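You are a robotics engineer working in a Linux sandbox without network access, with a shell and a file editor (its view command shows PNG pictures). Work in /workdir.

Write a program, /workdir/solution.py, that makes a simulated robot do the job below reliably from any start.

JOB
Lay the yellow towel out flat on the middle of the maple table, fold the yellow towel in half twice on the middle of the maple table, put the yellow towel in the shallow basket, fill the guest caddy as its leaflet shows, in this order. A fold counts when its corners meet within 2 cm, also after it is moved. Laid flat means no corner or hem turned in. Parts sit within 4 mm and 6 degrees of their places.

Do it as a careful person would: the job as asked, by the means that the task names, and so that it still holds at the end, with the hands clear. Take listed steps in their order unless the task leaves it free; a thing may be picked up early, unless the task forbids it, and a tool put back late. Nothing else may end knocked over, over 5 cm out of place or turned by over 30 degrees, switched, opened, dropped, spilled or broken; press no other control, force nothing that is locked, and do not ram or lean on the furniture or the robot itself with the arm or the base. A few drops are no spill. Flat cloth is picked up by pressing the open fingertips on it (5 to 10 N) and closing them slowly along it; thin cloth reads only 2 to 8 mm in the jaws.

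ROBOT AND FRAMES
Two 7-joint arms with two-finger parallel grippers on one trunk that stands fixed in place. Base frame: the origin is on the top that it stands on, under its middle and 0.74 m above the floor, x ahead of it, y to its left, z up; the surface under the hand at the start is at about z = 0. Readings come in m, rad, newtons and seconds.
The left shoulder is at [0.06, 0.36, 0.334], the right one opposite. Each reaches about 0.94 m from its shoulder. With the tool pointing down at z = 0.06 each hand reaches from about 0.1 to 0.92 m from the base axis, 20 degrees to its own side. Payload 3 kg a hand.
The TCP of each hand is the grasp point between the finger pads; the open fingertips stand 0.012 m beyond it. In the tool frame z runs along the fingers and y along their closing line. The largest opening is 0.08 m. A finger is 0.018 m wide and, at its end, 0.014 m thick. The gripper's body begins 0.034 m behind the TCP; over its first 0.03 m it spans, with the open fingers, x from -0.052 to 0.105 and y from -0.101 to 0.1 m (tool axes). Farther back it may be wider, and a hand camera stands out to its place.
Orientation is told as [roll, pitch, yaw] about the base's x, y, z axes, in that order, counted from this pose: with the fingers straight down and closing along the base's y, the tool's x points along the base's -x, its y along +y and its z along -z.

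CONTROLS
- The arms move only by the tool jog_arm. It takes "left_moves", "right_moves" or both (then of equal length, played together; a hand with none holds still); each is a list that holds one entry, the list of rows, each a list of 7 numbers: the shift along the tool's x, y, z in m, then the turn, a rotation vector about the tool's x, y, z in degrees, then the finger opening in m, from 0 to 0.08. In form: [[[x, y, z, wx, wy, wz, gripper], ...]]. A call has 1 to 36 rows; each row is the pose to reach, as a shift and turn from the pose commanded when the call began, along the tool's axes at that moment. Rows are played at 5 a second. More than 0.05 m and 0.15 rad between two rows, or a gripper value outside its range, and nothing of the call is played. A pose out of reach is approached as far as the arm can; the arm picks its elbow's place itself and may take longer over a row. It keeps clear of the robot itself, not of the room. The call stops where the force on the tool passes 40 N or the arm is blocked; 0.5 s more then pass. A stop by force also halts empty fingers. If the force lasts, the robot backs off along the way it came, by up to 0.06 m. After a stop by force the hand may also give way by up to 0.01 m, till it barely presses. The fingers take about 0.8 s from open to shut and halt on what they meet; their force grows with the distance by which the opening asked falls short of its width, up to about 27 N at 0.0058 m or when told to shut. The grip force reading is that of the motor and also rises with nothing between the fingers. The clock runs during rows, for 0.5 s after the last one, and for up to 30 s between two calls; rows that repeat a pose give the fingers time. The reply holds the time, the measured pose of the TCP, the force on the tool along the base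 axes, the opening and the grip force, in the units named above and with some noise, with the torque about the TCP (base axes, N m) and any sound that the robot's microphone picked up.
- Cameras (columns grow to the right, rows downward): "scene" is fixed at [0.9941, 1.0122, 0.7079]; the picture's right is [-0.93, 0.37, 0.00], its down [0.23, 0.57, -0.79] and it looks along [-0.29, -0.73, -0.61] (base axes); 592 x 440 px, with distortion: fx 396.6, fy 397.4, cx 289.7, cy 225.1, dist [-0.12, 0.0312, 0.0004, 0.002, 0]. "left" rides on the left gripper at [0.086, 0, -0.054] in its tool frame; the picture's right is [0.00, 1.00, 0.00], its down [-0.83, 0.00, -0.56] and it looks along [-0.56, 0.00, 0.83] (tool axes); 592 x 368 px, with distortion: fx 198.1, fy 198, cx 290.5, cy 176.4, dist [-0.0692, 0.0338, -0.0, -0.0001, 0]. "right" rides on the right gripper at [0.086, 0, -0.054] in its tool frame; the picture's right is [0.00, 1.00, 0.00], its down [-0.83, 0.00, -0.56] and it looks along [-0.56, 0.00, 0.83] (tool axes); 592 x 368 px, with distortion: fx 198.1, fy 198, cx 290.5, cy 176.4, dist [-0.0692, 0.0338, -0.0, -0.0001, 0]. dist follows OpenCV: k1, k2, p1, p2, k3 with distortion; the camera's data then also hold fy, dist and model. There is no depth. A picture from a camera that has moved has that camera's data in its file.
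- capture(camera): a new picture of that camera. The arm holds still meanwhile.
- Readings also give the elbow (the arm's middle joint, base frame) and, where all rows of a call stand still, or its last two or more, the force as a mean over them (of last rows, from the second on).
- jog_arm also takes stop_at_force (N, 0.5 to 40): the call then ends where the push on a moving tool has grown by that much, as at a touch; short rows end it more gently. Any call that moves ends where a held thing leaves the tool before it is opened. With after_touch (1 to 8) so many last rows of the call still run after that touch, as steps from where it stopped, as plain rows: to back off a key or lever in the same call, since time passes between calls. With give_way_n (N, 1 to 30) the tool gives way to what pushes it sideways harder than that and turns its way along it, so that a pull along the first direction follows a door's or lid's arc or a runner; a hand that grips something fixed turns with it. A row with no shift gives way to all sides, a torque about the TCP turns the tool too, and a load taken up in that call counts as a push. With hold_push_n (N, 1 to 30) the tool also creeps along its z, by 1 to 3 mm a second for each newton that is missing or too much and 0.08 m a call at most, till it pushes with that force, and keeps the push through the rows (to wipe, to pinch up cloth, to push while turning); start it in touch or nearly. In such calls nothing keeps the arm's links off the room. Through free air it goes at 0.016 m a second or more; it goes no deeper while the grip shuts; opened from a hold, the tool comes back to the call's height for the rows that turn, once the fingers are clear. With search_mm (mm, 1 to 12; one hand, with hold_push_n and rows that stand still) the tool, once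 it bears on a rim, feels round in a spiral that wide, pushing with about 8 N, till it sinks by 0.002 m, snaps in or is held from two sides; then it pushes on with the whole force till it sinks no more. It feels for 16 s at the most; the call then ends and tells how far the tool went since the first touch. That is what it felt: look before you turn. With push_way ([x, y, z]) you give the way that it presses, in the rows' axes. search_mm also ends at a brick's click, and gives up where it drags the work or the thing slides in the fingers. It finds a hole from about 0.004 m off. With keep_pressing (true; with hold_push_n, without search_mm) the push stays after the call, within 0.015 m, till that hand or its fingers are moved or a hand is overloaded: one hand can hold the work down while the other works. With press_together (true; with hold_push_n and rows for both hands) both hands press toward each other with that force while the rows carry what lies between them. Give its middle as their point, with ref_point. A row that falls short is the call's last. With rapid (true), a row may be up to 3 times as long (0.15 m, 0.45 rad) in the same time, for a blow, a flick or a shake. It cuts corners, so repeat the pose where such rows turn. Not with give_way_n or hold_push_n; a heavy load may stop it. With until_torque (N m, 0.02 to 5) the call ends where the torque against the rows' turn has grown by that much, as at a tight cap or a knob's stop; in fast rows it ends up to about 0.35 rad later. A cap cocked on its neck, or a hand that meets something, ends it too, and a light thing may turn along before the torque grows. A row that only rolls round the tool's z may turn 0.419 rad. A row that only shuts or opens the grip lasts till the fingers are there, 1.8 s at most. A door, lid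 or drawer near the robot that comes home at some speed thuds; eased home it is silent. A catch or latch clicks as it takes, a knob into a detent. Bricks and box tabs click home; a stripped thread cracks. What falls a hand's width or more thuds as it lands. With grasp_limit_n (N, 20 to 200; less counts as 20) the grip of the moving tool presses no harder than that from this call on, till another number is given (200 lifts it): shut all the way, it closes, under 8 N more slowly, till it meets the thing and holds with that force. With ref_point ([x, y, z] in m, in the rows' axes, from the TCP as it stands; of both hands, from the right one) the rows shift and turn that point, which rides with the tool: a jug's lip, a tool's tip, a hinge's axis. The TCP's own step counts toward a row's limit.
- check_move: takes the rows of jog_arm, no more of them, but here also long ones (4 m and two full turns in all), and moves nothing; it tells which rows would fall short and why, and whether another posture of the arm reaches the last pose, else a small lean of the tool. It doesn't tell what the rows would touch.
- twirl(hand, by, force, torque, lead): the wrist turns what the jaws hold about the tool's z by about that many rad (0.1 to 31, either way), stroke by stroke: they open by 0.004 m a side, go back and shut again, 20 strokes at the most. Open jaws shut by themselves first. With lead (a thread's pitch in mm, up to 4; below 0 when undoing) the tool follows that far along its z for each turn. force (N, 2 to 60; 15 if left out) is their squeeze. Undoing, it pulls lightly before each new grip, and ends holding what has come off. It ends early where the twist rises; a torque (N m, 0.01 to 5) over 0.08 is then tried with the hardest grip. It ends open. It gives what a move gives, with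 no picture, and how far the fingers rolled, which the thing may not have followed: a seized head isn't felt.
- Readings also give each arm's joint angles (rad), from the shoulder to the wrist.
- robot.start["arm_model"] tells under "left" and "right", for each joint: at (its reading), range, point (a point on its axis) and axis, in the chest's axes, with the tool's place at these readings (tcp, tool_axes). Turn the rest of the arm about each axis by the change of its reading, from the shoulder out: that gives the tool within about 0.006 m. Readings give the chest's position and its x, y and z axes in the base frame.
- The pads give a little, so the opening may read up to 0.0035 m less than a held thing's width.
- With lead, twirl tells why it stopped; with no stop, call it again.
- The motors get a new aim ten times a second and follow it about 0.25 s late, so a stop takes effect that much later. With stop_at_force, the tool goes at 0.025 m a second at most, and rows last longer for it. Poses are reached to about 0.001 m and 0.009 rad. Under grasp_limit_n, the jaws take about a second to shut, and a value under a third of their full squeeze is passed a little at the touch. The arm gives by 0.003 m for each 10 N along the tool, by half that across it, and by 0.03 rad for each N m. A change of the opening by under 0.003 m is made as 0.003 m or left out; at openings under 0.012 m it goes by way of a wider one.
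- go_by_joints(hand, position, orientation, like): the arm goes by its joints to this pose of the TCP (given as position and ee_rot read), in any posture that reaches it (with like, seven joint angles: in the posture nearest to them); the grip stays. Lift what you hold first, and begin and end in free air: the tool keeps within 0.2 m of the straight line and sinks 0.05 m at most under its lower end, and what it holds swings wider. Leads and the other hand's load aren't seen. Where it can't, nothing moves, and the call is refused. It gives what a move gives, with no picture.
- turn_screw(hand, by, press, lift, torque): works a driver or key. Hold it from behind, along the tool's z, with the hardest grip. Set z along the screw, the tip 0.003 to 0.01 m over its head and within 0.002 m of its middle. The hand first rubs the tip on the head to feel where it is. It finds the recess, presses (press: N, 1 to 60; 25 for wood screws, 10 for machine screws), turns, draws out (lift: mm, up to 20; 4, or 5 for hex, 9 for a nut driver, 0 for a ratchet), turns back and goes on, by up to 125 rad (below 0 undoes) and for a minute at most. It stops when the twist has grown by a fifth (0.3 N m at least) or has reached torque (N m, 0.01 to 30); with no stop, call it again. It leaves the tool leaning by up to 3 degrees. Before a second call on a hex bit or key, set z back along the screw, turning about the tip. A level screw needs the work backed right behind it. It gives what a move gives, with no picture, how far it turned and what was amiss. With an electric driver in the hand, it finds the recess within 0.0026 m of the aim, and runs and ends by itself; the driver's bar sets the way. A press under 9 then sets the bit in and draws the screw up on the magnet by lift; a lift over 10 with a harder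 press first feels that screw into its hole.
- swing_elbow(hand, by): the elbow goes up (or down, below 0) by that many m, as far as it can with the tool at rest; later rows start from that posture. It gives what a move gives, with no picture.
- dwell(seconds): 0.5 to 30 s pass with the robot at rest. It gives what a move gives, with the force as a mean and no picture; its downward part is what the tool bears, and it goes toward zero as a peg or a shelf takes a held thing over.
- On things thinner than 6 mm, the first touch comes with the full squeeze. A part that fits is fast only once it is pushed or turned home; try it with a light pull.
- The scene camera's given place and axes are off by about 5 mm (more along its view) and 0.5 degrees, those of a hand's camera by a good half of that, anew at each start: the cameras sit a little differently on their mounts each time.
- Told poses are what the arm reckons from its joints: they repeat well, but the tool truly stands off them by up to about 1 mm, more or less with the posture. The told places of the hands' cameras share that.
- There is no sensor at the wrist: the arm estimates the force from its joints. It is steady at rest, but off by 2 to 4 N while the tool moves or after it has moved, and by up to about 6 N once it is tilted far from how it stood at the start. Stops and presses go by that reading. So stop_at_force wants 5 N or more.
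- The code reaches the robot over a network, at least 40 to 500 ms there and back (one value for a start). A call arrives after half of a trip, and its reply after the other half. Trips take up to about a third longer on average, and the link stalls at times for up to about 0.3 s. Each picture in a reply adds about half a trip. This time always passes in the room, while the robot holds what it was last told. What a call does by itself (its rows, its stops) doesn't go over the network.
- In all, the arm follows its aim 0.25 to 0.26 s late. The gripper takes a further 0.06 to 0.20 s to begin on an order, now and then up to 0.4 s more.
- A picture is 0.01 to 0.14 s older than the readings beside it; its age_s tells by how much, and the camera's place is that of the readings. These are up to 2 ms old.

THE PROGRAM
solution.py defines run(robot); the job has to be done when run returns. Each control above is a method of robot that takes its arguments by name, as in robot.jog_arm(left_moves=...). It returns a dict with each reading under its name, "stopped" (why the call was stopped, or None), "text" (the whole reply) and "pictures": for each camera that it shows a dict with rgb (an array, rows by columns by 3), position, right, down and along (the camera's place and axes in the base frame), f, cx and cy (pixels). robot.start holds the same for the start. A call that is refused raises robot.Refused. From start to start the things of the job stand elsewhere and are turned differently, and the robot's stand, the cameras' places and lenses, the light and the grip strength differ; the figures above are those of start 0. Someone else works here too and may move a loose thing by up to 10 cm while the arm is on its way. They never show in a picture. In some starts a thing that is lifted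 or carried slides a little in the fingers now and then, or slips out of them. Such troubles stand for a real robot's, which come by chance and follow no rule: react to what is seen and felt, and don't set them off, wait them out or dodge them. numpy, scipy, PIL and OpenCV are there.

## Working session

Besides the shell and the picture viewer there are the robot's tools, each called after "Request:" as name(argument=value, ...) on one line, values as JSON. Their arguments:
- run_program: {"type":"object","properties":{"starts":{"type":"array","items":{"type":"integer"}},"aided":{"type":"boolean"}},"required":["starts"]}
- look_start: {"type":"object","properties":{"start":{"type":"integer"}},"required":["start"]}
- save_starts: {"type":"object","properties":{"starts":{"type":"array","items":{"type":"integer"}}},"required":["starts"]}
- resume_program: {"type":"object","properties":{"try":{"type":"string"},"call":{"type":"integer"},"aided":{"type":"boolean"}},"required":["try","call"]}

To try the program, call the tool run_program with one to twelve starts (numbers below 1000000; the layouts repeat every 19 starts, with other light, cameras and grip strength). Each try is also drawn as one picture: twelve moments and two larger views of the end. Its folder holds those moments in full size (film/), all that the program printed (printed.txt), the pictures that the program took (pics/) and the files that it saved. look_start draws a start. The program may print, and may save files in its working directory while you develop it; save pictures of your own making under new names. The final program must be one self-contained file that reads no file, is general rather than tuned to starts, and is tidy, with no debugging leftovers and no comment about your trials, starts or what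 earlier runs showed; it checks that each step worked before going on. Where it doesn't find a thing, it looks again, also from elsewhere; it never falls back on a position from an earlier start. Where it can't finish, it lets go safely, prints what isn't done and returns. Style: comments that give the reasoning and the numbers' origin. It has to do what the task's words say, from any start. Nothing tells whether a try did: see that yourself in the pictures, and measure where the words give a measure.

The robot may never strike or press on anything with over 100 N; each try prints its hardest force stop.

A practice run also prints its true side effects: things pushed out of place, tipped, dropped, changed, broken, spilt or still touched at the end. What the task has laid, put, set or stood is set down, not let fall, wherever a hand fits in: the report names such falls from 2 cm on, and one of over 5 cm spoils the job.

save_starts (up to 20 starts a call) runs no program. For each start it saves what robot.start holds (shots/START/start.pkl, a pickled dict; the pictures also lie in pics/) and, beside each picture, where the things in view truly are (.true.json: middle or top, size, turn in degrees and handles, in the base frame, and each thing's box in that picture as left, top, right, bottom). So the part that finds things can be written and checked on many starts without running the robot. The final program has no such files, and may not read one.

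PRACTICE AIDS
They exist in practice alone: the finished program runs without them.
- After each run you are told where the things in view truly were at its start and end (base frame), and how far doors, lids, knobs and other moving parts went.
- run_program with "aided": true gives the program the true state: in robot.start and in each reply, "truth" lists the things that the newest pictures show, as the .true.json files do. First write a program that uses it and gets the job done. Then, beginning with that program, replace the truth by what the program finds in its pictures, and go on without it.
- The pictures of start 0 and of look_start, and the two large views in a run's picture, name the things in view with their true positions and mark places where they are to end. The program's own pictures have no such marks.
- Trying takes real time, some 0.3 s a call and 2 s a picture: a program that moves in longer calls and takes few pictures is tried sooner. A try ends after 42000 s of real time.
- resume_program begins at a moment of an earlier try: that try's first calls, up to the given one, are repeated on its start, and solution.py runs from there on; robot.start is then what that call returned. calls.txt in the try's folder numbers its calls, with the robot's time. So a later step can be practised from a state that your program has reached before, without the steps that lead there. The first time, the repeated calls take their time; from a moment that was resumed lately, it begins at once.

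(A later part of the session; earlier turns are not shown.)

```bash
cd /workdir; ls; wc -l src/*; cat src/5_towel.py
```

```text
build.py
dev
pics
runs
shots
solution.py
src
start0
v
  289 src/1_core.py
  406 src/2_vision.py
   57 src/3_common.py
  157 src/4_room.py
  436 src/5_towel.py
  210 src/6_caddy.py
   37 src/7_job.py
 1592 total

# ------------------------------------------------------------------------------ the towel

# A pinch: the jaws' opening, the TCP's height with the fingertips on the cloth, the push.
Pinch = namedtuple("Pinch", "opening z push")
CORNER = Pinch(0.046, 0.018, 8)
# By layers: the thicker the stack, the more has to be gathered to lift its lowest layer.
STACK = {1: Pinch(0.05, 0.018, 8), 2: Pinch(0.056, 0.023, 10), 4: Pinch(WIDE, 0.032, 10)}
_V = np.random.default_rng().integers(0, 2, 2)  #DBG
STACK[2], STACK[4] = STACK[2]._replace(push=10 + 4 * int(_V[0])), STACK[4]._replace(push=10 + 6 * int(_V[1]))  #DBG
# Each quarter turn that a stack is bent moves a layer by 1 cm along the next (pi/2 times
# their distance), so the second fold leaves the lowest corner short.  The first fold makes
# up for that: fingertips 64 mm apart that close 5 degrees askew shift the upper half by 6 mm.
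SKEW, SHIFT = 5, 0.006
PULL = {LEFT: -90, RIGHT: 90}  # the bearing of the cloth from each hand when both hold it


def pinch_spot(outline, tip, closing, deeper):
    """The place nearest to a tip at which both fingertips stand wholly on the cloth, or
    evenly astride it where it is too narrow for that."""
    spots = Sheet(tip, (0.07, 0.07), 0.003).xy.reshape(-1, 2)
    spots = spots[np.linalg.norm(spots - tip, axis=1) < 0.048 + 1.4 * deeper]
    pad = way(closing) * (CORNER.opening / 2 + 0.007)
    lack = sum(np.maximum(need + deeper - depth_in(outline, spots + shift), 0) ** 2
               for shift, need in ((-pad, 0.01), (0, 0.016), (pad, 0.01)))
    return spots[np.argmin(np.linalg.norm(spots - tip, axis=1) + lack / 0.002)]


def back_to_back(middle, z, span, angle=90, lean=10, roll=0, skew=0):
    """Poses of both hands, the left at this bearing from the right.  They lean apart so that
    their bodies have room; roll swings the fingers towards the table's front edge."""
    half = way(angle) * span / 2
    return {LEFT: Pose(at(middle + half, z), pointing(angle + skew - 180, -lean, roll)),
            RIGHT: Pose(at(middle - half, z), pointing(angle + skew, -lean, -roll))}


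class Towel:
    """Spreads, folds and stows the towel."""

    def __init__(self, robot, room):
        self.robot, self.room = robot, room
        self.misses = 0  # pinches in a row that lifted nothing; each changes the next a little
        self.done = 0  # how many of its steps are done
        self.box = None  # the rectangle that the towel should fill now
        self.ends = None  # the bearing of its loose corners from its middle, once folded twice
        tray, caddy = (box.corners()[:, 1].max() for box in (room.tray, room.caddy))
        # Lying flat it keeps 2 cm from the front edge, and as far from tray and caddy as the
        # right arm's reach to its middle allows.
        self.middle = np.array([room.edge - 0.157, min(max(tray + 0.26, caddy + 0.245), 0.32)])
        self.y_wide = max(self.middle[1], caddy + 0.265)  # for its diagonal
        # The right hand's y in the folds; the basket's own place stays free.
        basket = room.homes.get("basket", room.basket).corners()[:, 1].min()
        self.y_fold = max(min(max(tray + 0.12, caddy + 0.06), 0.155, basket - 0.22), caddy + 0.04)
        note('towel plan', self.middle, self.y_wide, self.y_fold)  #DBG

    # ---- hands

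    def together(self, steps, **options):
        return self.robot.move({hand: [step[hand] for step in steps] for hand in steps[0]}, **options)

    def holds(self, hand):
        return self.robot.grip[hand] == 0 and self.robot.width(hand) > 0.002

    def aside(self):
        """The right hand's place while the left one works."""
        return Pose(np.array([0.52, self.middle[1] - 0.45, 0.3]), pointing(30), CORNER.opening)

    def pinch(self, poses, kind):
        """Presses the open fingertips on the cloth and closes them along it."""
        robot = self.robot
        for hand, pose in poses.items():
            robot.travel({hand: Pose(pose.point + UP * 0.1, pose.axes, kind.opening)})
        self.together([{hand: Pose(pose.point + UP * 0.02) for hand, pose in poses.items()}], step=0.03)
        self.together([poses], step=0.005, stop_at_force=12)
        opening, wait = kind.opening, 4
        for _ in range(4):  # cloth that slips under the fingers stops the call; they close on
            grips = [opening] * wait + list(np.linspace(opening, 0, 2 + int(opening / 0.007))[1:])
            if not robot.play({h: [Pose(robot.point(h), robot.axes(h), grip) for grip in grips] for h in poses},
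                              hold_push_n=kind.push):
                break
            opening, wait = max(map(robot.width, poses)), 0
        note(' pinched', 'm%d' % self.misses, *[np.r_[robot.point(h) * 1000, robot.width(h) * 1000, robot.yaw(h)] for h in poses])  #DBG
        if not all(map(self.holds, poses)):
            self.let_go(poses)
            raise Trouble("a pinch came up empty")

    def pick_up(self, poses, by):
        self.misses += 1
        self.pinch(poses, CORNER)
        self.lift(poses, by)
        self.misses = 0

    def lift(self, hands, by):
        self.together([{hand: Pose(self.robot.point(hand) + UP * by) for hand in hands}], step=0.03)

    def let_go(self, hands):
        self.together([{hand: Pose(None, None, CORNER.opening) for hand in hands}], rest=1)
        self.lift(hands, 0.09)

    def set_down(self):
        """After a mishap: what the hands still hold is brought down over the free space.  If
        it slips on the way, the hands are looked over anew."""
        persist(self.empty_hands, lambda: None)

    def empty_hands(self):
        robot = self.robot
        for hand in HANDS:
            if robot.point(hand)[2] < 0.05 or robot.grip[hand] == 0 and not self.holds(hand):
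                self.let_go([hand])
        full = [hand for hand in HANDS if self.holds(hand)]
        if len(full) == 1:
            idle = other(full[0])
            robot.go(idle, Pose(at(robot.point(idle), max(robot.point(idle)[2], 0.2))))
            robot.travel({idle: parked(idle)})
        if full:
            free = self.middle if len(full) == 2 else [self.middle[0], self.y_fold + 0.09]
            shift = free - np.mean([robot.point(hand)[:2] for hand in full], axis=0)
            self.together([{h: robot.reach(h, at(robot.point(h)[:2] + shift + [x, 0], z), robot.yaw(h)) for h in full}
                           for x, z in ((0.05, 0.3), (-0.03, 0.06))], step=0.03)
            self.let_go(full)

    def look(self, xy=None, z=0.005, yaw=0):
        """A picture of the work space, or of a place, and the towel's outline in it."""
        def finder(picture):
            outline = find_outline(picture, z)
            return None if outline is None else (picture, outline)
        robot, xy = self.robot, self.middle if xy is None else xy
        eye = np.array([xy[0], max(xy[1], -0.02)]) - 0.03 * way(yaw)  # the left arm's reach
        robot.travel({RIGHT: self.aside(), LEFT: overhead(eye, 0.38, yaw, 15, None)})
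        seen = finder(robot.look(LEFT)) or search(robot, LEFT, finder, "towel", xy - [0.1, 0], 0.5)
        report(robot, 'look', seen[1])  #DBG
        return seen

    def measure(self, xy, z, yaw=0):
        """The towel's rectangle and its flaw.  In views from opposite sides the errors of
        the camera's mounting and of the assumed height cancel."""
        boxes, flaws = zip(*(fit_cloth(self.look(xy, z, yaw - turn)[1]) for turn in (0, 180)))
        return Box(*(np.mean(values, axis=0) for values in zip(*boxes))), np.mean(flaws)

    # ---- spreading

    def corner_grip(self, hand, outline, tip, inward, skew, both):
        """A pose for pinching a tip, with the closing line about skew off the inward way,
        and the hand's yaw once it pulls against the other.  The fingers may lean about their
        closing line only, or one of them would miss the cloth."""
        robot, options = self.robot, []
        for closing in bearing(inward) + skew + np.array([0, 30, -30, 60, -60, 90]):
            xy = pinch_spot(outline, tip, closing, 0.004 * (self.misses % 4))
            centre, later = robot.mid_yaw(hand, xy), robot.mid_yaw(hand, self.middle - 0.18 * way(PULL[hand]))
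            for side, tilt in product((-90, 90), (0, -10, 10, -20, 20)):
                yaw = nearest(closing + side, centre)
                held = nearest(yaw + PULL[hand] - bearing(inward), later)
                pose = Pose(at(xy, CORNER.z), pointing(yaw, tilt))
                body = pose.point + hand_underside(CORNER.opening) @ pose.axes.T
                if (max(abs(yaw - centre), abs(held - later)) < 148 and (abs(held - yaw) < 150 or not both)
                        and robot.arm[hand].stretch(*pose[:2]) < 0.695 and self.room.clearance(body) > 0.004):
                    options.append((abs(tilt) + 0.08 * abs(held + 0.1 * PULL[hand]), pose, held))
            if options:
                return min(options, key=lambda option: option[0])[1:]
        return None

    def pinch_tip(self, hand, outline, tips):
        """Takes the first of these tips that it can and returns the hand's yaw for pulling.
        Closing across the tip, both fingers meet cloth of the same thickness; a corner that
        lies quite flat may only give in to the next try, along a hem."""
        grips = (self.corner_grip(hand, outline, tip.xy, sum(tip.sides), 90 + 45 * self.misses, hand == RIGHT)
                 for tip in tips)
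        pose, yaw = next(filter(None, grips), (None, None))
        if pose is None:
            raise Trouble("no tip of the towel is within reach")
        self.pick_up({hand: pose}, 0.13)
        return yaw

    def dangle(self, point, yaw):
        """The left hand's pose with the towel hanging from it, as near this yaw as it can."""
        centre = self.robot.mid_yaw(LEFT, np.array(point))
        return self.robot.reach(LEFT, point, np.clip(yaw, centre - 145, centre + 145))

    def hang(self, yaw):
        """Lets the towel hang from the left hand and returns how long it hangs, seen from
        the side by the right hand."""
        robot, top = self.robot, at(self.middle - [0.03, 0.2], 0.57)
        robot.travel({LEFT: self.dangle(top, yaw), RIGHT: overhead(top[:2] - [0, 0.33], 0.3, 90, -35, None)})
        robot.call("dwell", seconds=0.5)
        picture = robot.look(RIGHT)
        mask = towel_mask(picture)
        if mask is None or not self.holds(LEFT):
            raise Trouble("the towel does not hang from the hand")
        rays = picture.rays(np.argwhere(mask)[:, ::-1])
        heights = picture.eye[2] + rays[:, 2] * (top[1] - picture.eye[1]) / np.maximum(rays[:, 1], 0.1)
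        return float(np.clip(top[2] - np.percentile(heights, 0.1), 0.28, 0.52))

    def trail(self, length, yaw):
        """Draws the hanging towel to the left, so that its lowest tip trails on the table."""
        robot, (x, y) = self.robot, self.middle
        path = (x - 0.03, y - 0.2, length + 0.035), (x - 0.02, y + 0.08, length - 0.1), (x - 0.02, y + 0.2, max(length - 0.22, 0.08))
        robot.move({LEFT: [self.dangle(point, yaw) for point in path], RIGHT: [Pose(None), self.aside(), Pose(None)]},
                   step=0.04)

    def trailing_tips(self, outline):
        end = outline[np.argmin(outline[:, 1])]
        tips = sorted(find_tips(outline), key=lambda tip: tip.xy[1] + 0.006 * tip.flaw)
        return [tip for tip in tips if tip.xy[1] < end[1] + 0.03] + [Tip(end, [way(45), way(135)], 9)]

    def catch_trailing_tip(self):
        robot = self.robot
        robot.travel({RIGHT: robot.reach(RIGHT, at(self.middle - [0.01, 0.13], 0.23), 30)})
        outline = find_outline(robot.look(RIGHT))
        if outline is None:
            raise Trouble("the trailing towel is not to be seen")
        report(robot, 'trailed', outline)  #DBG
        return self.pinch_tip(RIGHT, outline, self.trailing_tips(outline)[:1])

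    def abreast(self, yaws, y, span, path):
        """Poses of two hands that hold the towel by an edge along y, for each (x, z)."""
        return [{hand: self.robot.reach(hand, (x, y - way(PULL[hand])[1] * span / 2, z), yaws[hand])
                 for hand in HANDS} for x, z in path]

    def stretch(self, yaws, y, slack, most):
        """Holds the towel up and draws the hands apart until it is taut; returns the span."""
        self.together(self.abreast(yaws, y, slack, [(0.5, 0.32)]))
        self.together(self.abreast(yaws, y, most, [(0.5, 0.32)]), step=0.01, stop_at_force=5)
        span = np.linalg.norm(self.robot.point(LEFT) - self.robot.point(RIGHT))
        note(' taut', slack, span, most, *map(self.robot.width, HANDS))  #DBG
        if not all(map(self.holds, HANDS)):
            raise Trouble("the towel slid out of the fingers")
        return span

    def lay_diagonal(self, outline):
        """Whatever point the towel hangs by, a corner is lowest; hanging by a corner, the
        opposite one is.  Stretched between these two and laid down, it shows the other two
        corners as two flaps."""
        robot, x = self.robot, self.room.edge
        tips = sorted(find_tips(outline), key=lambda tip: tip.flaw)
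        tips = tips[self.misses // 3:] + tips + self.trailing_tips(outline)
        for _ in range(5):
            yaw = self.pinch_tip(LEFT, outline, tips)
            length = self.hang(yaw)
            note(' hangs', length)  #DBG
            self.trail(length, yaw)
            if length > 0.425:  # the diagonal is 0.497, less what the pinch takes
                break
            robot.go(LEFT, robot.reach(LEFT, at(self.middle + [-0.02, 0.18], 0.07), yaw))
            self.let_go([LEFT])
            _, outline = self.look()
            tips = self.trailing_tips(outline)
        else:
            raise Trouble("no corner of the towel was caught")
        yaws = {LEFT: yaw, RIGHT: persist(self.catch_trailing_tip, lambda: None, 4)}
        span = self.stretch(yaws, self.y_wide, length - 0.11, length) - 0.025
        self.together(self.abreast(yaws, self.y_wide, span, [(x - 0.3, 0.26), (x - 0.2, 0.18), (x - 0.09, 0.08), (x - 0.05, 0.03)]),
                      step=0.035)
        self.let_go(HANDS)

    def long_hem(self, picture, outline):
        """Grips for the two ends of a long hem that nothing lies on, or None.  The fingers
        close along the hem, for a pleat across the pull holds best."""
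        hems = []
        for tip, side in product(find_tips(outline), (0, 1)):
            if tip.flaw < 1.3:
                points, clear = trace_hem(picture, tip, side)
                length = np.linalg.norm(points[-1] - points[0])
                if length > 0.3 and clear > 0.85:
                    ends = min(t.flaw + 40 * np.linalg.norm(t.xy - points[-1]) for t in find_tips(outline))
                    hems.append((tip.flaw + min(ends, 3) + 20 * abs(length - 0.405) - 10 * clear + 2 * points[:, 0].mean(), points))
        for cost, points in sorted(hems, key=lambda hem: hem[0]):
            right, left = points[[0, -1]] if points[0, 1] < points[-1, 1] else points[[-1, 0]]
            grips = {LEFT: self.corner_grip(LEFT, outline, left, right - left, 0, True),
                     RIGHT: self.corner_grip(RIGHT, outline, right, left - right, 0, True)}
            note(' hem', cost, right, left, bool(grips[LEFT]), bool(grips[RIGHT]))  #DBG
            if all(grips.values()):
                return grips
        return None

    def lay_by_hem(self, grips, nearly_flat):
        """Lifts the towel by a long hem, so that it falls open, and lays it down.  The hem
        that was not held comes out straight, so a first lay leaves that one on the near side
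        for the last lay, which draws the towel in over the table's edge."""
        x, y = self.room.edge, self.middle[1]
        self.pick_up({hand: grip[0] for hand, grip in grips.items()}, 0.1)
        span = np.linalg.norm(self.robot.point(LEFT) - self.robot.point(RIGHT))
        yaws = {hand: grip[1] for hand, grip in grips.items()}
        span = self.stretch(yaws, y, min(span - 0.04, 0.3), 0.39) - 0.012
        if nearly_flat:
            self.together(self.abreast(yaws, y, span, [(x + 0.015, 0.31)]), rest=2)
            near = self.middle[0] - TOWEL_HALF[1] + 0.015
            path = [(x + 0.005, 0.22), (near + 0.04, 0.045), (near, 0.022)]
        else:
            path = [(x - 0.32, 0.3), (x - 0.29, 0.26), (x - 0.06, 0.04), (x - 0.03, 0.025)]
        self.together(self.abreast(yaws, y, span, path), step=0.03)
        self.let_go(HANDS)

    def lies_flat(self, outline):
        box, flaw = fit_cloth(outline)
        return (share_open(outline) > 0.93 and flaw < 0.018 and (box.half > TOWEL_HALF - [0.011, 0.006]).all()
                and abs(box.angle - 90) < 10 and np.linalg.norm(box.middle - self.middle) < 0.035)

    def spread(self):
        """Looks and acts until the towel lies flat in its place."""
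        before = 0.0  # how open it lay before the last lay by a hem
        for _ in range(24):
            try:
                picture, outline = self.look()
                if self.lies_flat(outline):
                    return
                share = share_open(outline)
                grips = self.misses < 4 and (share > 0.8 or share > before + 0.08) and self.long_hem(picture, outline)
                if grips:
                    self.lay_by_hem(grips, share > 0.72)
                else:
                    self.lay_diagonal(outline)
                before = share if grips else 0.0
            except MISHAPS as trouble:
                tell(trouble)
                self.set_down()
        raise Trouble("the towel would not lie flat")

    # ---- folding

    def inspect(self, layers, floor=0.0, yaw=0):
        """Measures the towel and checks it against the rectangle that it should fill.  Halves
        that miss each other by 2 cm make that 1 cm too wide or crooked."""
        box, flaw = self.measure(self.box.middle, floor + layers * LAYER - 0.003, yaw)
        note('check', layers, (box.half - self.box.half) * 2000, flaw * 1000, box.middle, box.angle)  #DBG
        flaws, sizes = {1: (0.018, 0.009), 2: (0.0105, 0.0045), 4: (0.013, 0.0045)}[layers]
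        if flaw > flaws or not (np.abs(box.half - self.box.half) < sizes).all():
            raise Trouble("the towel's corners do not meet" if layers > 1 else "the towel is not flat")
        return box

    def fold(self, layers):
        """Lifts the towel by its middle line, so that the halves hang evenly side by side.
        Turned, and drawn in over the table's edge, they stay straight and together; the new
        crease ends as the near side."""
        robot, edge, kind = self.robot, self.room.edge, STACK[layers]
        box = self.inspect(layers)
        length, span = box.half[0], 2 * box.half[1] - 0.04
        lean = 10 if layers == 1 else 21  # one behind the other, the wrists need 0.3 between them
        side = 1 if self.middle[1] > 0 else -1  # the nearer arm takes the far end of the line
        angle = nearest(box.angle + 90, 90 - 90 * side, 180)
        # The lower of two layers only rises well into a pinch that is set on its own middle.
        line, skew = (box.middle, -SKEW * side) if layers == 1 else (box.middle - [0, side * SHIFT / 2], 0)
        self.pinch(back_to_back(line, kind.z, span, angle, lean, skew=skew), kind)
        # Two layers doubled read 8 mm and more in the jaws, one alone 7 mm at the most.
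        whole = layers == 1 or min(map(robot.width, HANDS)) > 0.007
        high, y, near = length + 0.028, self.y_fold + span / 2, edge - 0.21
        self.together([back_to_back(line, high, span, angle, lean)], step=0.03)
        note('  lifted', kind.push, *map(robot.width, HANDS))  #DBG
        if not whole or not all(map(self.holds, HANDS)):
            raise Trouble("a layer of the towel was left behind")
        # The hanging stack is 3 cm thick at its foot, and all of it has to clear the edge.
        self.together([back_to_back(line + t * ([0.6, y] - line), high, span, angle + t * (90 - angle), lean)
                       for t in np.arange(1, 7) / 6] + [back_to_back([edge + 0.033, y], high, span, roll=30)], rest=3)
        path = ((edge + 0.033, high - 0.085, 30), (edge - 0.032, 0.042, 25), (edge - 0.092, 0.034, 15),
                (near, 0.024 + 0.004 * layers, 10))
        self.together([back_to_back([x, y], z, span, roll=roll) for x, z, roll in path], step=0.025)
        note('  laid', *map(robot.width, HANDS))  #DBG
        self.let_go(HANDS)
        half = np.array([box.half[1], length / 2])
        self.box, self.ends = Box(np.array([near - 0.02 + half[1], y]), 90, half), 90 - angle

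    # ---- stowing

    def stow(self):
        """The left hand pinches all four layers next to their corners, so that these cannot
        part, and draws the towel lengthwise into the basket, towards the robot."""
        robot, kind = self.robot, STACK[4]
        box, basket = self.inspect(4), self.room.find_basket_again()
        box = box._replace(angle=nearest(box.angle, self.ends, 180))
        goal = box._replace(middle=basket.middle, angle=nearest(basket.angle, 180, 180))
        loose = -np.sign(way(box.angle)[1])  # the side of the loose edges in the towel's frame
        spot = box.place((box.half[0] - kind.opening / 2 - 0.018, 0.028 * loose))
        # Pulled off its middle line, the towel swings by 8 degrees; the hand allows for that.
        turn = nearest(goal.angle - box.angle, 0) + 8 * loose
        centre = (robot.mid_yaw(LEFT, spot) + robot.mid_yaw(LEFT, goal.middle) - turn) / 2
        yaw = nearest(box.angle + 90, centre, 180)
        robot.by_joints(LEFT, Pose(at(spot, 0.15), pointing(yaw)))
        self.pinch({LEFT: Pose(at(spot, kind.z), pointing(yaw))}, kind)
        report(robot, 'pinch'); note('push', kind.push)  #DBG
        low, thickness = robot.point(LEFT)[2] + BASKET_FLOOR, robot.width(LEFT)

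        def over(u, z, swing=0):
            """A pose u along the basket, the fingers swung ahead by swing."""
            ahead = np.sign(way(yaw + turn + 90) @ way(goal.angle))
            return robot.reach(LEFT, at(goal.place((u, loose * (0.026 + 0.2 * np.clip(u - 0.03, -0.2, 0)))), z),
                               yaw + turn, roll=swing * ahead)
        robot.go(LEFT, Pose(at(spot, 0.06)), Pose(at(spot - 0.05 * way(box.angle), 0.18)), step=0.025)
        # The closed end brushes over the rim, so it trails when it reaches the floor.
        robot.go(LEFT, over(-0.21, 0.18), over(-0.12, 0.165), step=0.035)
        robot.go(LEFT, over(-0.07, 0.135), over(-0.02, 0.1), over(0.046, 0.075, 25), step=0.018)
        # The corners hang down ahead of the fingers; a small step back brushes them outwards.
        robot.go(LEFT, over(0.041, 0.058, 25), over(0.021, low + 0.004, 10), over(0.03, low + 0.002), step=0.008)
        report(robot, 'down')  #DBG
        if not self.holds(LEFT):
            raise Trouble("the towel slid out of the fingers")
        # Opening under pressure, the rear finger staying where it is, undoes the pinch.
        point, axes, ahead = robot.point(LEFT), robot.axes(LEFT), at(way(goal.angle + 8 * loose), 0)
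        robot.play({LEFT: [Pose(point, axes, 0.0)] * 4 + [Pose(point + ahead * (grip - thickness) / 2, axes, grip)
                                                       for grip in np.r_[np.linspace(thickness + 0.003, WIDE, 9), WIDE]]},
                   hold_push_n=kind.push)
        self.lift([LEFT], 0.08)
        self.box = goal

    def check_stowed(self):
        stowed = self.inspect(4, BASKET_FLOOR, 25)
        if self.room.find_basket_again().gap(stowed.corners()).max() > -0.008:
            raise Trouble("the towel does not lie within the basket")

    def take_out(self):
        """Brings the towel back to the table if any of it lies in the basket."""
        basket = self.room.find_basket_again()
        _, outline = self.look(basket.middle, 0.02)
        spots = basket.place(Sheet(np.zeros(2), (0.08, 0.07), 0.01).xy.reshape(-1, 2))
        depths = depth_in(outline, spots)
        if depths.max() > -0.01:
            spot = spots[depths.argmax()]
            yaw = nearest(basket.angle + 90, self.robot.mid_yaw(LEFT, spot), 180)
            self.pinch({LEFT: Pose(at(spot, 0.04), pointing(yaw))}, STACK[4])
            self.lift([LEFT], 0.25)
            self.set_down()

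    def run(self):
        """One go at the towel's three steps.  After a mishap that leaves the towel as it was,
        only that step is repeated."""
        if self.done >= 2:
            self.take_out()
            self.room.clear()
        self.done = 0
        self.spread()
        self.box, self.done = Box(self.middle, 90, TOWEL_HALF - [0.004, 0]), 1
        for layers in (1, 2):
            persist(lambda layers=layers: self.fold(layers), self.set_down)
        self.box, self.done = persist(lambda: self.inspect(4), self.set_down, 2), 2
        self.room.return_basket(self.box.outline())
        persist(self.stow, self.set_down)
        persist(self.check_stowed, self.set_down, 2)
        self.done = 3
```

```bash
cd /workdir; cat src/1_core.py src/3_common.py src/7_job.py
```

```text
"""Lay the towel flat, fold it twice, put it in the basket, fill the guest caddy.

Lengths are in m and angles in degrees, in the base frame: x points to the table's front
edge, y to the robot's left.  Sizes of things are known; every place comes from pictures.
"""
from collections import namedtuple
from contextlib import suppress
from itertools import product

import cv2
import numpy as np
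from scipy import ndimage, optimize
from scipy.spatial.transform import Rotation

HANDS = LEFT, RIGHT = "left", "right"
UP = np.array([0.0, 0.0, 1.0])
TOOL_DOWN = np.diag([-1.0, 1.0, -1.0])  # the tool's axes at roll = pitch = yaw = 0
LENS = np.array([0.086, 0.0, -0.054])  # the hand camera in the tool frame
WIDE = 0.08  # the largest opening


class Trouble(Exception):
    """A step did not work; the caller looks again and retries."""


class Refusal(Trouble):
    """The robot turned a call down, and nothing has moved."""


# A picture that makes no sense may also end in an empty choice or a fit that fails.
MISHAPS = Trouble, ValueError, IndexError, cv2.error


# ------------------------------------------------------------------------------ geometry

def unit(v):
    return np.asarray(v, float) / max(np.linalg.norm(v), 1e-9)


def way(angle):
    """The level unit vector with this bearing."""
    return np.array([np.cos(np.radians(angle)), np.sin(np.radians(angle))])


def bearing(v):
    return np.degrees(np.arctan2(v[1], v[0]))


def nearest(angle, to, period=360):
    """The equivalent of an angle that lies closest to another."""
    return (angle - to + period / 2) % period - period / 2 + to


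def spin(angle):
    """Rotation in the plane; points given as rows go into a thing's frame by p @ spin."""
    return np.column_stack([way(angle), way(angle + 90)])


def about(axis, angle):
    return Rotation.from_euler(axis, angle, degrees=True).as_matrix()


def pointing(yaw, tilt=0.0, roll=0.0):
    """Tool axes: fingers down, swung by tilt towards the camera's side and by roll along
    the closing line, then turned about the vertical.  At yaw 0 the camera is on the
    robot's side."""
    return about("z", yaw) @ about("x", roll) @ about("y", tilt) @ TOOL_DOWN


def at(xy, z):
    """Points of the plane, raised to a height."""
    xy = np.asarray(xy, float)[..., :2]
    return np.concatenate([xy, np.full(xy.shape[:-1] + (1,), float(z))], axis=-1)


def circle(count):
    return way(np.arange(count) * 360 / count).T


def beyond_box(points, half):
    """Signed distance of points from a box of these half sizes round the origin."""
    over = np.abs(points) - half
    return np.linalg.norm(np.maximum(over, 0), axis=-1) + np.minimum(over.max(axis=-1), 0)


class Box(namedtuple("Box", "middle angle half")):
    """A rectangle on the table; angle is the bearing of its first axis."""

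    def place(self, local):
        return self.middle + np.asarray(local) @ spin(self.angle).T

    def corners(self):
        return self.place(np.array([[1, 1], [-1, 1], [-1, -1], [1, -1]]) * self.half)

    def outline(self):
        corners = self.corners()
        return np.linspace(corners, np.roll(corners, 1, axis=0), 16).reshape(-1, 2)

    def gap(self, points):
        return beyond_box((points - self.middle) @ spin(self.angle), self.half)


# ------------------------------------------------------------------------------ the robot

Pose = namedtuple("Pose", "point axes grip", defaults=(None, None))  # None keeps the last


class Arm:
    """One arm's kinematics, from the model that the robot tells."""

    def __init__(self, model, chest):
        self.rest = np.array(model["at"])
        self.low, self.high = np.array(model["range"]).T
        self.points = np.array(model["point"]) + chest
        self.axes = np.array([unit(a) for a in model["axis"]])
        self.tcp = np.array(model["tcp"]) + chest
        self.tool = np.array(model["tool_axes"]).T
        self.shoulder = self.points[0]

    def forward(self, joints):
        turn, shift, points, axes = np.eye(3), np.zeros(3), [], []
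        steps = Rotation.from_rotvec(self.axes * (joints - self.rest)[:, None]).as_matrix()
        for step, point, axis in zip(steps, self.points, self.axes):
            points.append(turn @ point + shift)
            axes.append(turn @ axis)
            shift = shift + turn @ (point - step @ point)
            turn = turn @ step
        return turn @ self.tcp + shift, turn @ self.tool, np.array(points), np.array(axes)

    def posture(self, point, axes):
        """Joints for a pose with the elbow on top (third joint at 0), or None."""
        aim = bearing(point - self.shoulder)
        twist = (bearing(axes[:, 1]) - 90 - aim) * np.sign(self.axes[6, 2])
        twist = np.radians(nearest(twist, np.degrees(self.low[6] + self.high[6]) / 2))
        joints = np.array([np.radians(aim) * np.sign(self.axes[0, 2]), 0.3, 0, 1.9, 0, 1, twist])
        free = [0, 1, 3, 4, 5, 6]
        for _ in range(40):
            joints = np.clip(joints, self.low + 0.05, self.high - 0.05)
            tcp, tool, points, spindles = self.forward(joints)
            miss = np.r_[point - tcp, 0.3 * Rotation.from_matrix(axes @ tool.T).as_rotvec()]
            if np.linalg.norm(miss) < 5e-4:
                return joints
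            rates = np.r_[np.cross(spindles, tcp - points).T, 0.3 * spindles.T][:, free]
            step = np.linalg.solve(rates.T @ rates + 1e-4 * np.eye(6), rates.T @ miss)
            joints[free] += np.clip(step, -0.4, 0.4)
        return None

    def stretch(self, point, axes):
        """Distance from shoulder to wrist; the straight arm has 0.719, the folded one 0.23.
        The wrist lies 0.207 behind the TCP and 0.088 off the tool's axis."""
        back = point - 0.207 * axes[:, 2] - self.shoulder
        along = back @ axes[:, 2]
        return np.hypot(along, np.linalg.norm(back - along * axes[:, 2]) - 0.088)

    def leaned(self, point, axes):
        """The axes, with the fingers swung away from the shoulder if the reach needs it."""
        hinge = unit(np.cross(point - self.shoulder, UP))
        for angle in np.radians(np.arange(0, 46, 2)):
            swung = Rotation.from_rotvec(hinge * angle).as_matrix() @ axes
            if self.stretch(point, swung) < 0.69:
                break
        return swung


class Robot:
    """The controls, spoken to in poses of the base frame."""

    def __init__(self, link):
        self.link, self.now = link, link.start
        chest = np.array(self.now["chest position"])
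        self.arm = {h: Arm(self.now["arm_model"][h], chest) for h in HANDS}
        self.grip = {h: self.width(h) if self.width(h) > 0.015 else 0.0 for h in HANDS}
        self.mount = {h: np.zeros(6) for h in HANDS}  # each camera's error on its mount

    def point(self, hand):
        return np.array(self.now[hand + "_position"])

    def axes(self, hand):
        return Rotation.from_euler("xyz", self.now[hand + "_ee_rot"]).as_matrix() @ TOOL_DOWN

    def yaw(self, hand):
        return nearest(bearing(self.axes(hand)[:, 1]) - 90, self.mid_yaw(hand, self.point(hand)))

    def width(self, hand):
        return self.now[hand + "_grip_width"]

    def reach(self, hand, point, yaw, grip=None, roll=0.0):
        """A pose that points down as steeply as the reach allows."""
        point = np.array(point, float)
        return Pose(point, self.arm[hand].leaned(point, pointing(yaw, 0, roll)), grip)

    def look(self, hand):
        reply = self.link.capture(camera=hand)
        return Picture(reply["pictures"][hand], self.mount[hand])

    def call(self, control, **arguments):
        try:
            self.now = getattr(self.link, control)(**arguments)
        except self.link.Refused as refusal:
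            raise Refusal(f"{control} was refused: {refusal}") from None
        return self.now["stopped"]

    def play(self, paths, **options):
        """Plays poses row by row and returns why the call stopped, if it did.  A call
        without options is meant to arrive, so there a stop is trouble."""
        for first in range(0, len(next(iter(paths.values()))), 36):
            part = {h: path[first:first + 36] for h, path in paths.items()}
            rows = {}
            for hand, poses in part.items():
                origin, back = self.point(hand), self.axes(hand).T
                rows[hand + "_moves"] = [[np.r_[
                    back @ (p.point - origin),
                    Rotation.from_matrix(back @ p.axes).as_rotvec(degrees=True),
                    np.clip(p.grip, 0, WIDE)].tolist() for p in poses]]
                self.grip[hand] = poses[-1].grip
            stopped = self.call("jog_arm", **rows, **options)
            short = max(np.linalg.norm(self.point(h) - p[-1].point) for h, p in part.items())
            if not options and (stopped or short > 0.015):
                note('SHORT',stopped,*[np.r_[self.point(h),p[-1].point] for h,p in part.items()],*[np.array(self.now[h+'_joint angles']) for h in part])  #DBG
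                raise Trouble(stopped or f"a hand fell {short * 1000:.0f} mm short")
            if stopped:
                return stopped
        return None

    def move(self, ways, step=0.045, rest=0, **options):
        """Takes the hands through their waypoints together, by at most step and 0.14 rad
        a row (0.4 rad when only rolling), and then stands still for rest rows."""
        paths = {h: [Pose(self.point(h), self.axes(h), self.grip[h])] for h in ways}
        for goals in zip(*ways.values()):
            legs, count = {}, 1
            for hand, goal in zip(ways, goals):
                old = paths[hand][-1]
                new = Pose(*(o if g is None else np.asarray(g, float) for o, g in zip(old, goal)))
                turn = Rotation.from_matrix(old.axes.T @ new.axes).as_rotvec()
                shift = np.linalg.norm(new.point - old.point)
                rolls = shift < 1e-6 and np.linalg.norm(turn[:2]) < 1e-6
                count = max(count, shift / step, np.linalg.norm(turn) / (0.4 if rolls else 0.14))
                legs[hand] = old, new, turn
            for t in np.linspace(0, 1, int(np.ceil(count)) + 1)[1:]:
                for hand, (old, new, turn) in legs.items():
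                    paths[hand].append(Pose(old.point + t * (new.point - old.point),
                                            old.axes @ Rotation.from_rotvec(t * turn).as_matrix(),
                                            old.grip + t * (new.grip - old.grip)))
        return self.play({h: p[1:] + p[-1:] * rest for h, p in paths.items()}, **options)

    def go(self, hand, *poses, **options):
        return self.move({hand: poses}, **options)

    def by_joints(self, hand, pose):
        """Goes to a pose in the posture with the elbow on top."""
        joints = self.arm[hand].posture(pose.point, pose.axes)
        if joints is None:
            raise Trouble(f"the {hand} hand cannot reach {np.round(pose.point, 2)}")
        angles = Rotation.from_matrix(pose.axes @ TOOL_DOWN).as_euler("xyz")
        stopped = self.call("go_by_joints", hand=hand, position=pose.point.tolist(),
                            orientation=angles.tolist(), like=joints.tolist())
        if stopped:
            raise Trouble(stopped)

    def travel(self, goals):
        """A move through free air.  Rows turn the short way round, so a long turn of the
        wrist starts with a plain roll.  They also let the elbow wander, so an arm whose
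        elbow has sunk goes by its joints."""
        for hand, goal in goals.items():
            now, then = self.now[hand + "_joint angles"], self.arm[hand].posture(goal.point, goal.axes)
            if then is None:  # the rows may still get there, with the elbow to one side
                continue
            roll = np.degrees(then[6] - now[6]) * (1 if hand == RIGHT else -1)
            if abs(now[2]) > 0.7 and self.point(hand)[2] > 0.2 and goal.point[2] > 0.2:
                with suppress(Refusal):  # where it finds no way, the rows may
                    self.by_joints(hand, goal)
                    continue
            if abs(roll) > 75:
                self.go(hand, *(Pose(None, self.axes(hand) @ about("z", roll * k)) for k in (0.4, 0.8)))
        self.move({hand: [goal] for hand, goal in goals.items()})

    def mid_yaw(self, hand, xy):
        """The middle of the wrist's range of 328 degrees: 45 inwards of the arm's bearing."""
        return bearing(xy[:2] - self.arm[hand].shoulder[:2]) + (45 if hand == RIGHT else -45)

    def yaws(self, hand, xy):
        return 10 * (round(self.mid_yaw(hand, xy) / 10) + np.arange(-14, 15))


def overhead(xy, height, yaw=0.0, tilt=15.0, grip=WIDE):
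    """The pose that puts a hand's camera at this place."""
    axes = pointing(yaw, tilt)
    return Pose(at(xy, height) - axes @ LENS, axes, grip)


# ------------------------------------------------------------------------------ looking round

def other(hand):
    return LEFT if hand == RIGHT else RIGHT


def parked(hand):
    """A pose on the hand's own side, above everything and out of the other's way."""
    return Pose(np.array([0.42, 0.52 if hand == LEFT else -0.52, 0.33]), pointing(0))


def hand_underside(opening):
    """Points of the faces of the hand that come down on things, in the tool frame."""
    jaw = opening / 2
    faces = [(-0.02, 0.02, 0, 0.102, 0.034), (-0.03, 0.03, 0, 0.102, 0.08),  # body
             (-0.053, -0.03, 0, 0.018, 0.043), (0.075, 0.11, 0, 0.02, 0.048),  # plug, camera
             (0.03, 0.075, 0, 0.02, 0.062),  # the camera's stalk
             (-0.01, 0.01, jaw, jaw + 0.014, -0.012), (-0.01, 0.01, jaw, jaw + 0.026, 0.012)]
    half = np.array([(x, y, -height) for x0, x1, y0, y1, height in faces
                     for x in np.linspace(x0, x1, 4) for y in np.linspace(y0, y1, 2 + int((y1 - y0) / 0.01))])
    return np.vstack([half, half * [1, -1, 1]])


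def search(robot, hand, finder, name, xy, height, tilt=15):
    """Looks for a thing from above a place, and then from places round it."""
    for shift, yaw in ((0, 0), 0), ((0.05, -0.13), 20), ((0.05, 0.13), -20), ((-0.08, 0), 0):
        robot.travel({hand: overhead(np.add(xy, shift), height, yaw, tilt, None)})
        found = finder(robot.look(hand))
        if found is not None:
            return found
    raise Trouble(f"the {name} is not to be seen")


def retreat(robot):
    """Takes both hands straight up and then to their own sides."""
    for hand in HANDS:
        robot.go(hand, Pose(at(robot.point(hand), max(robot.point(hand)[2], 0.22))))
    for hand in sorted(HANDS, key=lambda h: np.linalg.norm(robot.point(h) - parked(h).point)):
        robot.travel({hand: parked(hand)})


def tell(trouble):
    print(f"Trouble: {trouble}.")
    note(f"Trouble: {trouble}.", '' if isinstance(trouble, Trouble) else __import__('traceback').format_exc())  #DBG


def persist(step, recover, tries=3):
    """Runs a step until it works, making the robot safe after each failure."""
    for left in reversed(range(tries)):
        try:
            return step()
        except MISHAPS as trouble:
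            tell(trouble)
            recover()
            if not left:
                raise

# ------------------------------------------------------------------------------ the job

STEPS = "lay the towel out flat", "fold it twice", "put it in the basket", "fill the guest caddy"


def give_up(robot, room, towel):
    """Leaves the room as tidy as it can; one part that fails does not hold up the next."""
    steps = [towel.set_down] if towel and towel.done < 3 else []
    if room:
        steps += [lambda: retreat(robot), room.return_caddy, lambda: room.return_basket(room.fixed)]
    for step in steps:
        try:
            step()
        except MISHAPS as trouble:
            tell(trouble)


def run(link):
    robot = Robot(link)
    room = towel = None
    try:
        room = persist(lambda: Room(robot), lambda: retreat(robot))
        persist(room.clear, lambda: retreat(robot))
        towel = Towel(robot, room)
        persist(towel.run, towel.set_down, 4)
        persist(room.return_caddy, lambda: retreat(robot))
        Filling(robot, room.y_mid).run()
        print("Done: the towel lies folded in the basket and the caddy is filled.")
    except MISHAPS as trouble:
        print(f"Giving up, as {trouble}.  Not done: {'; '.join(STEPS[towel.done if towel else 0:])}.")
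        give_up(robot, room, towel)
    report(robot, 'END')  #DBG
    try:
        retreat(robot)
    except Trouble as trouble:
        tell(trouble)
```

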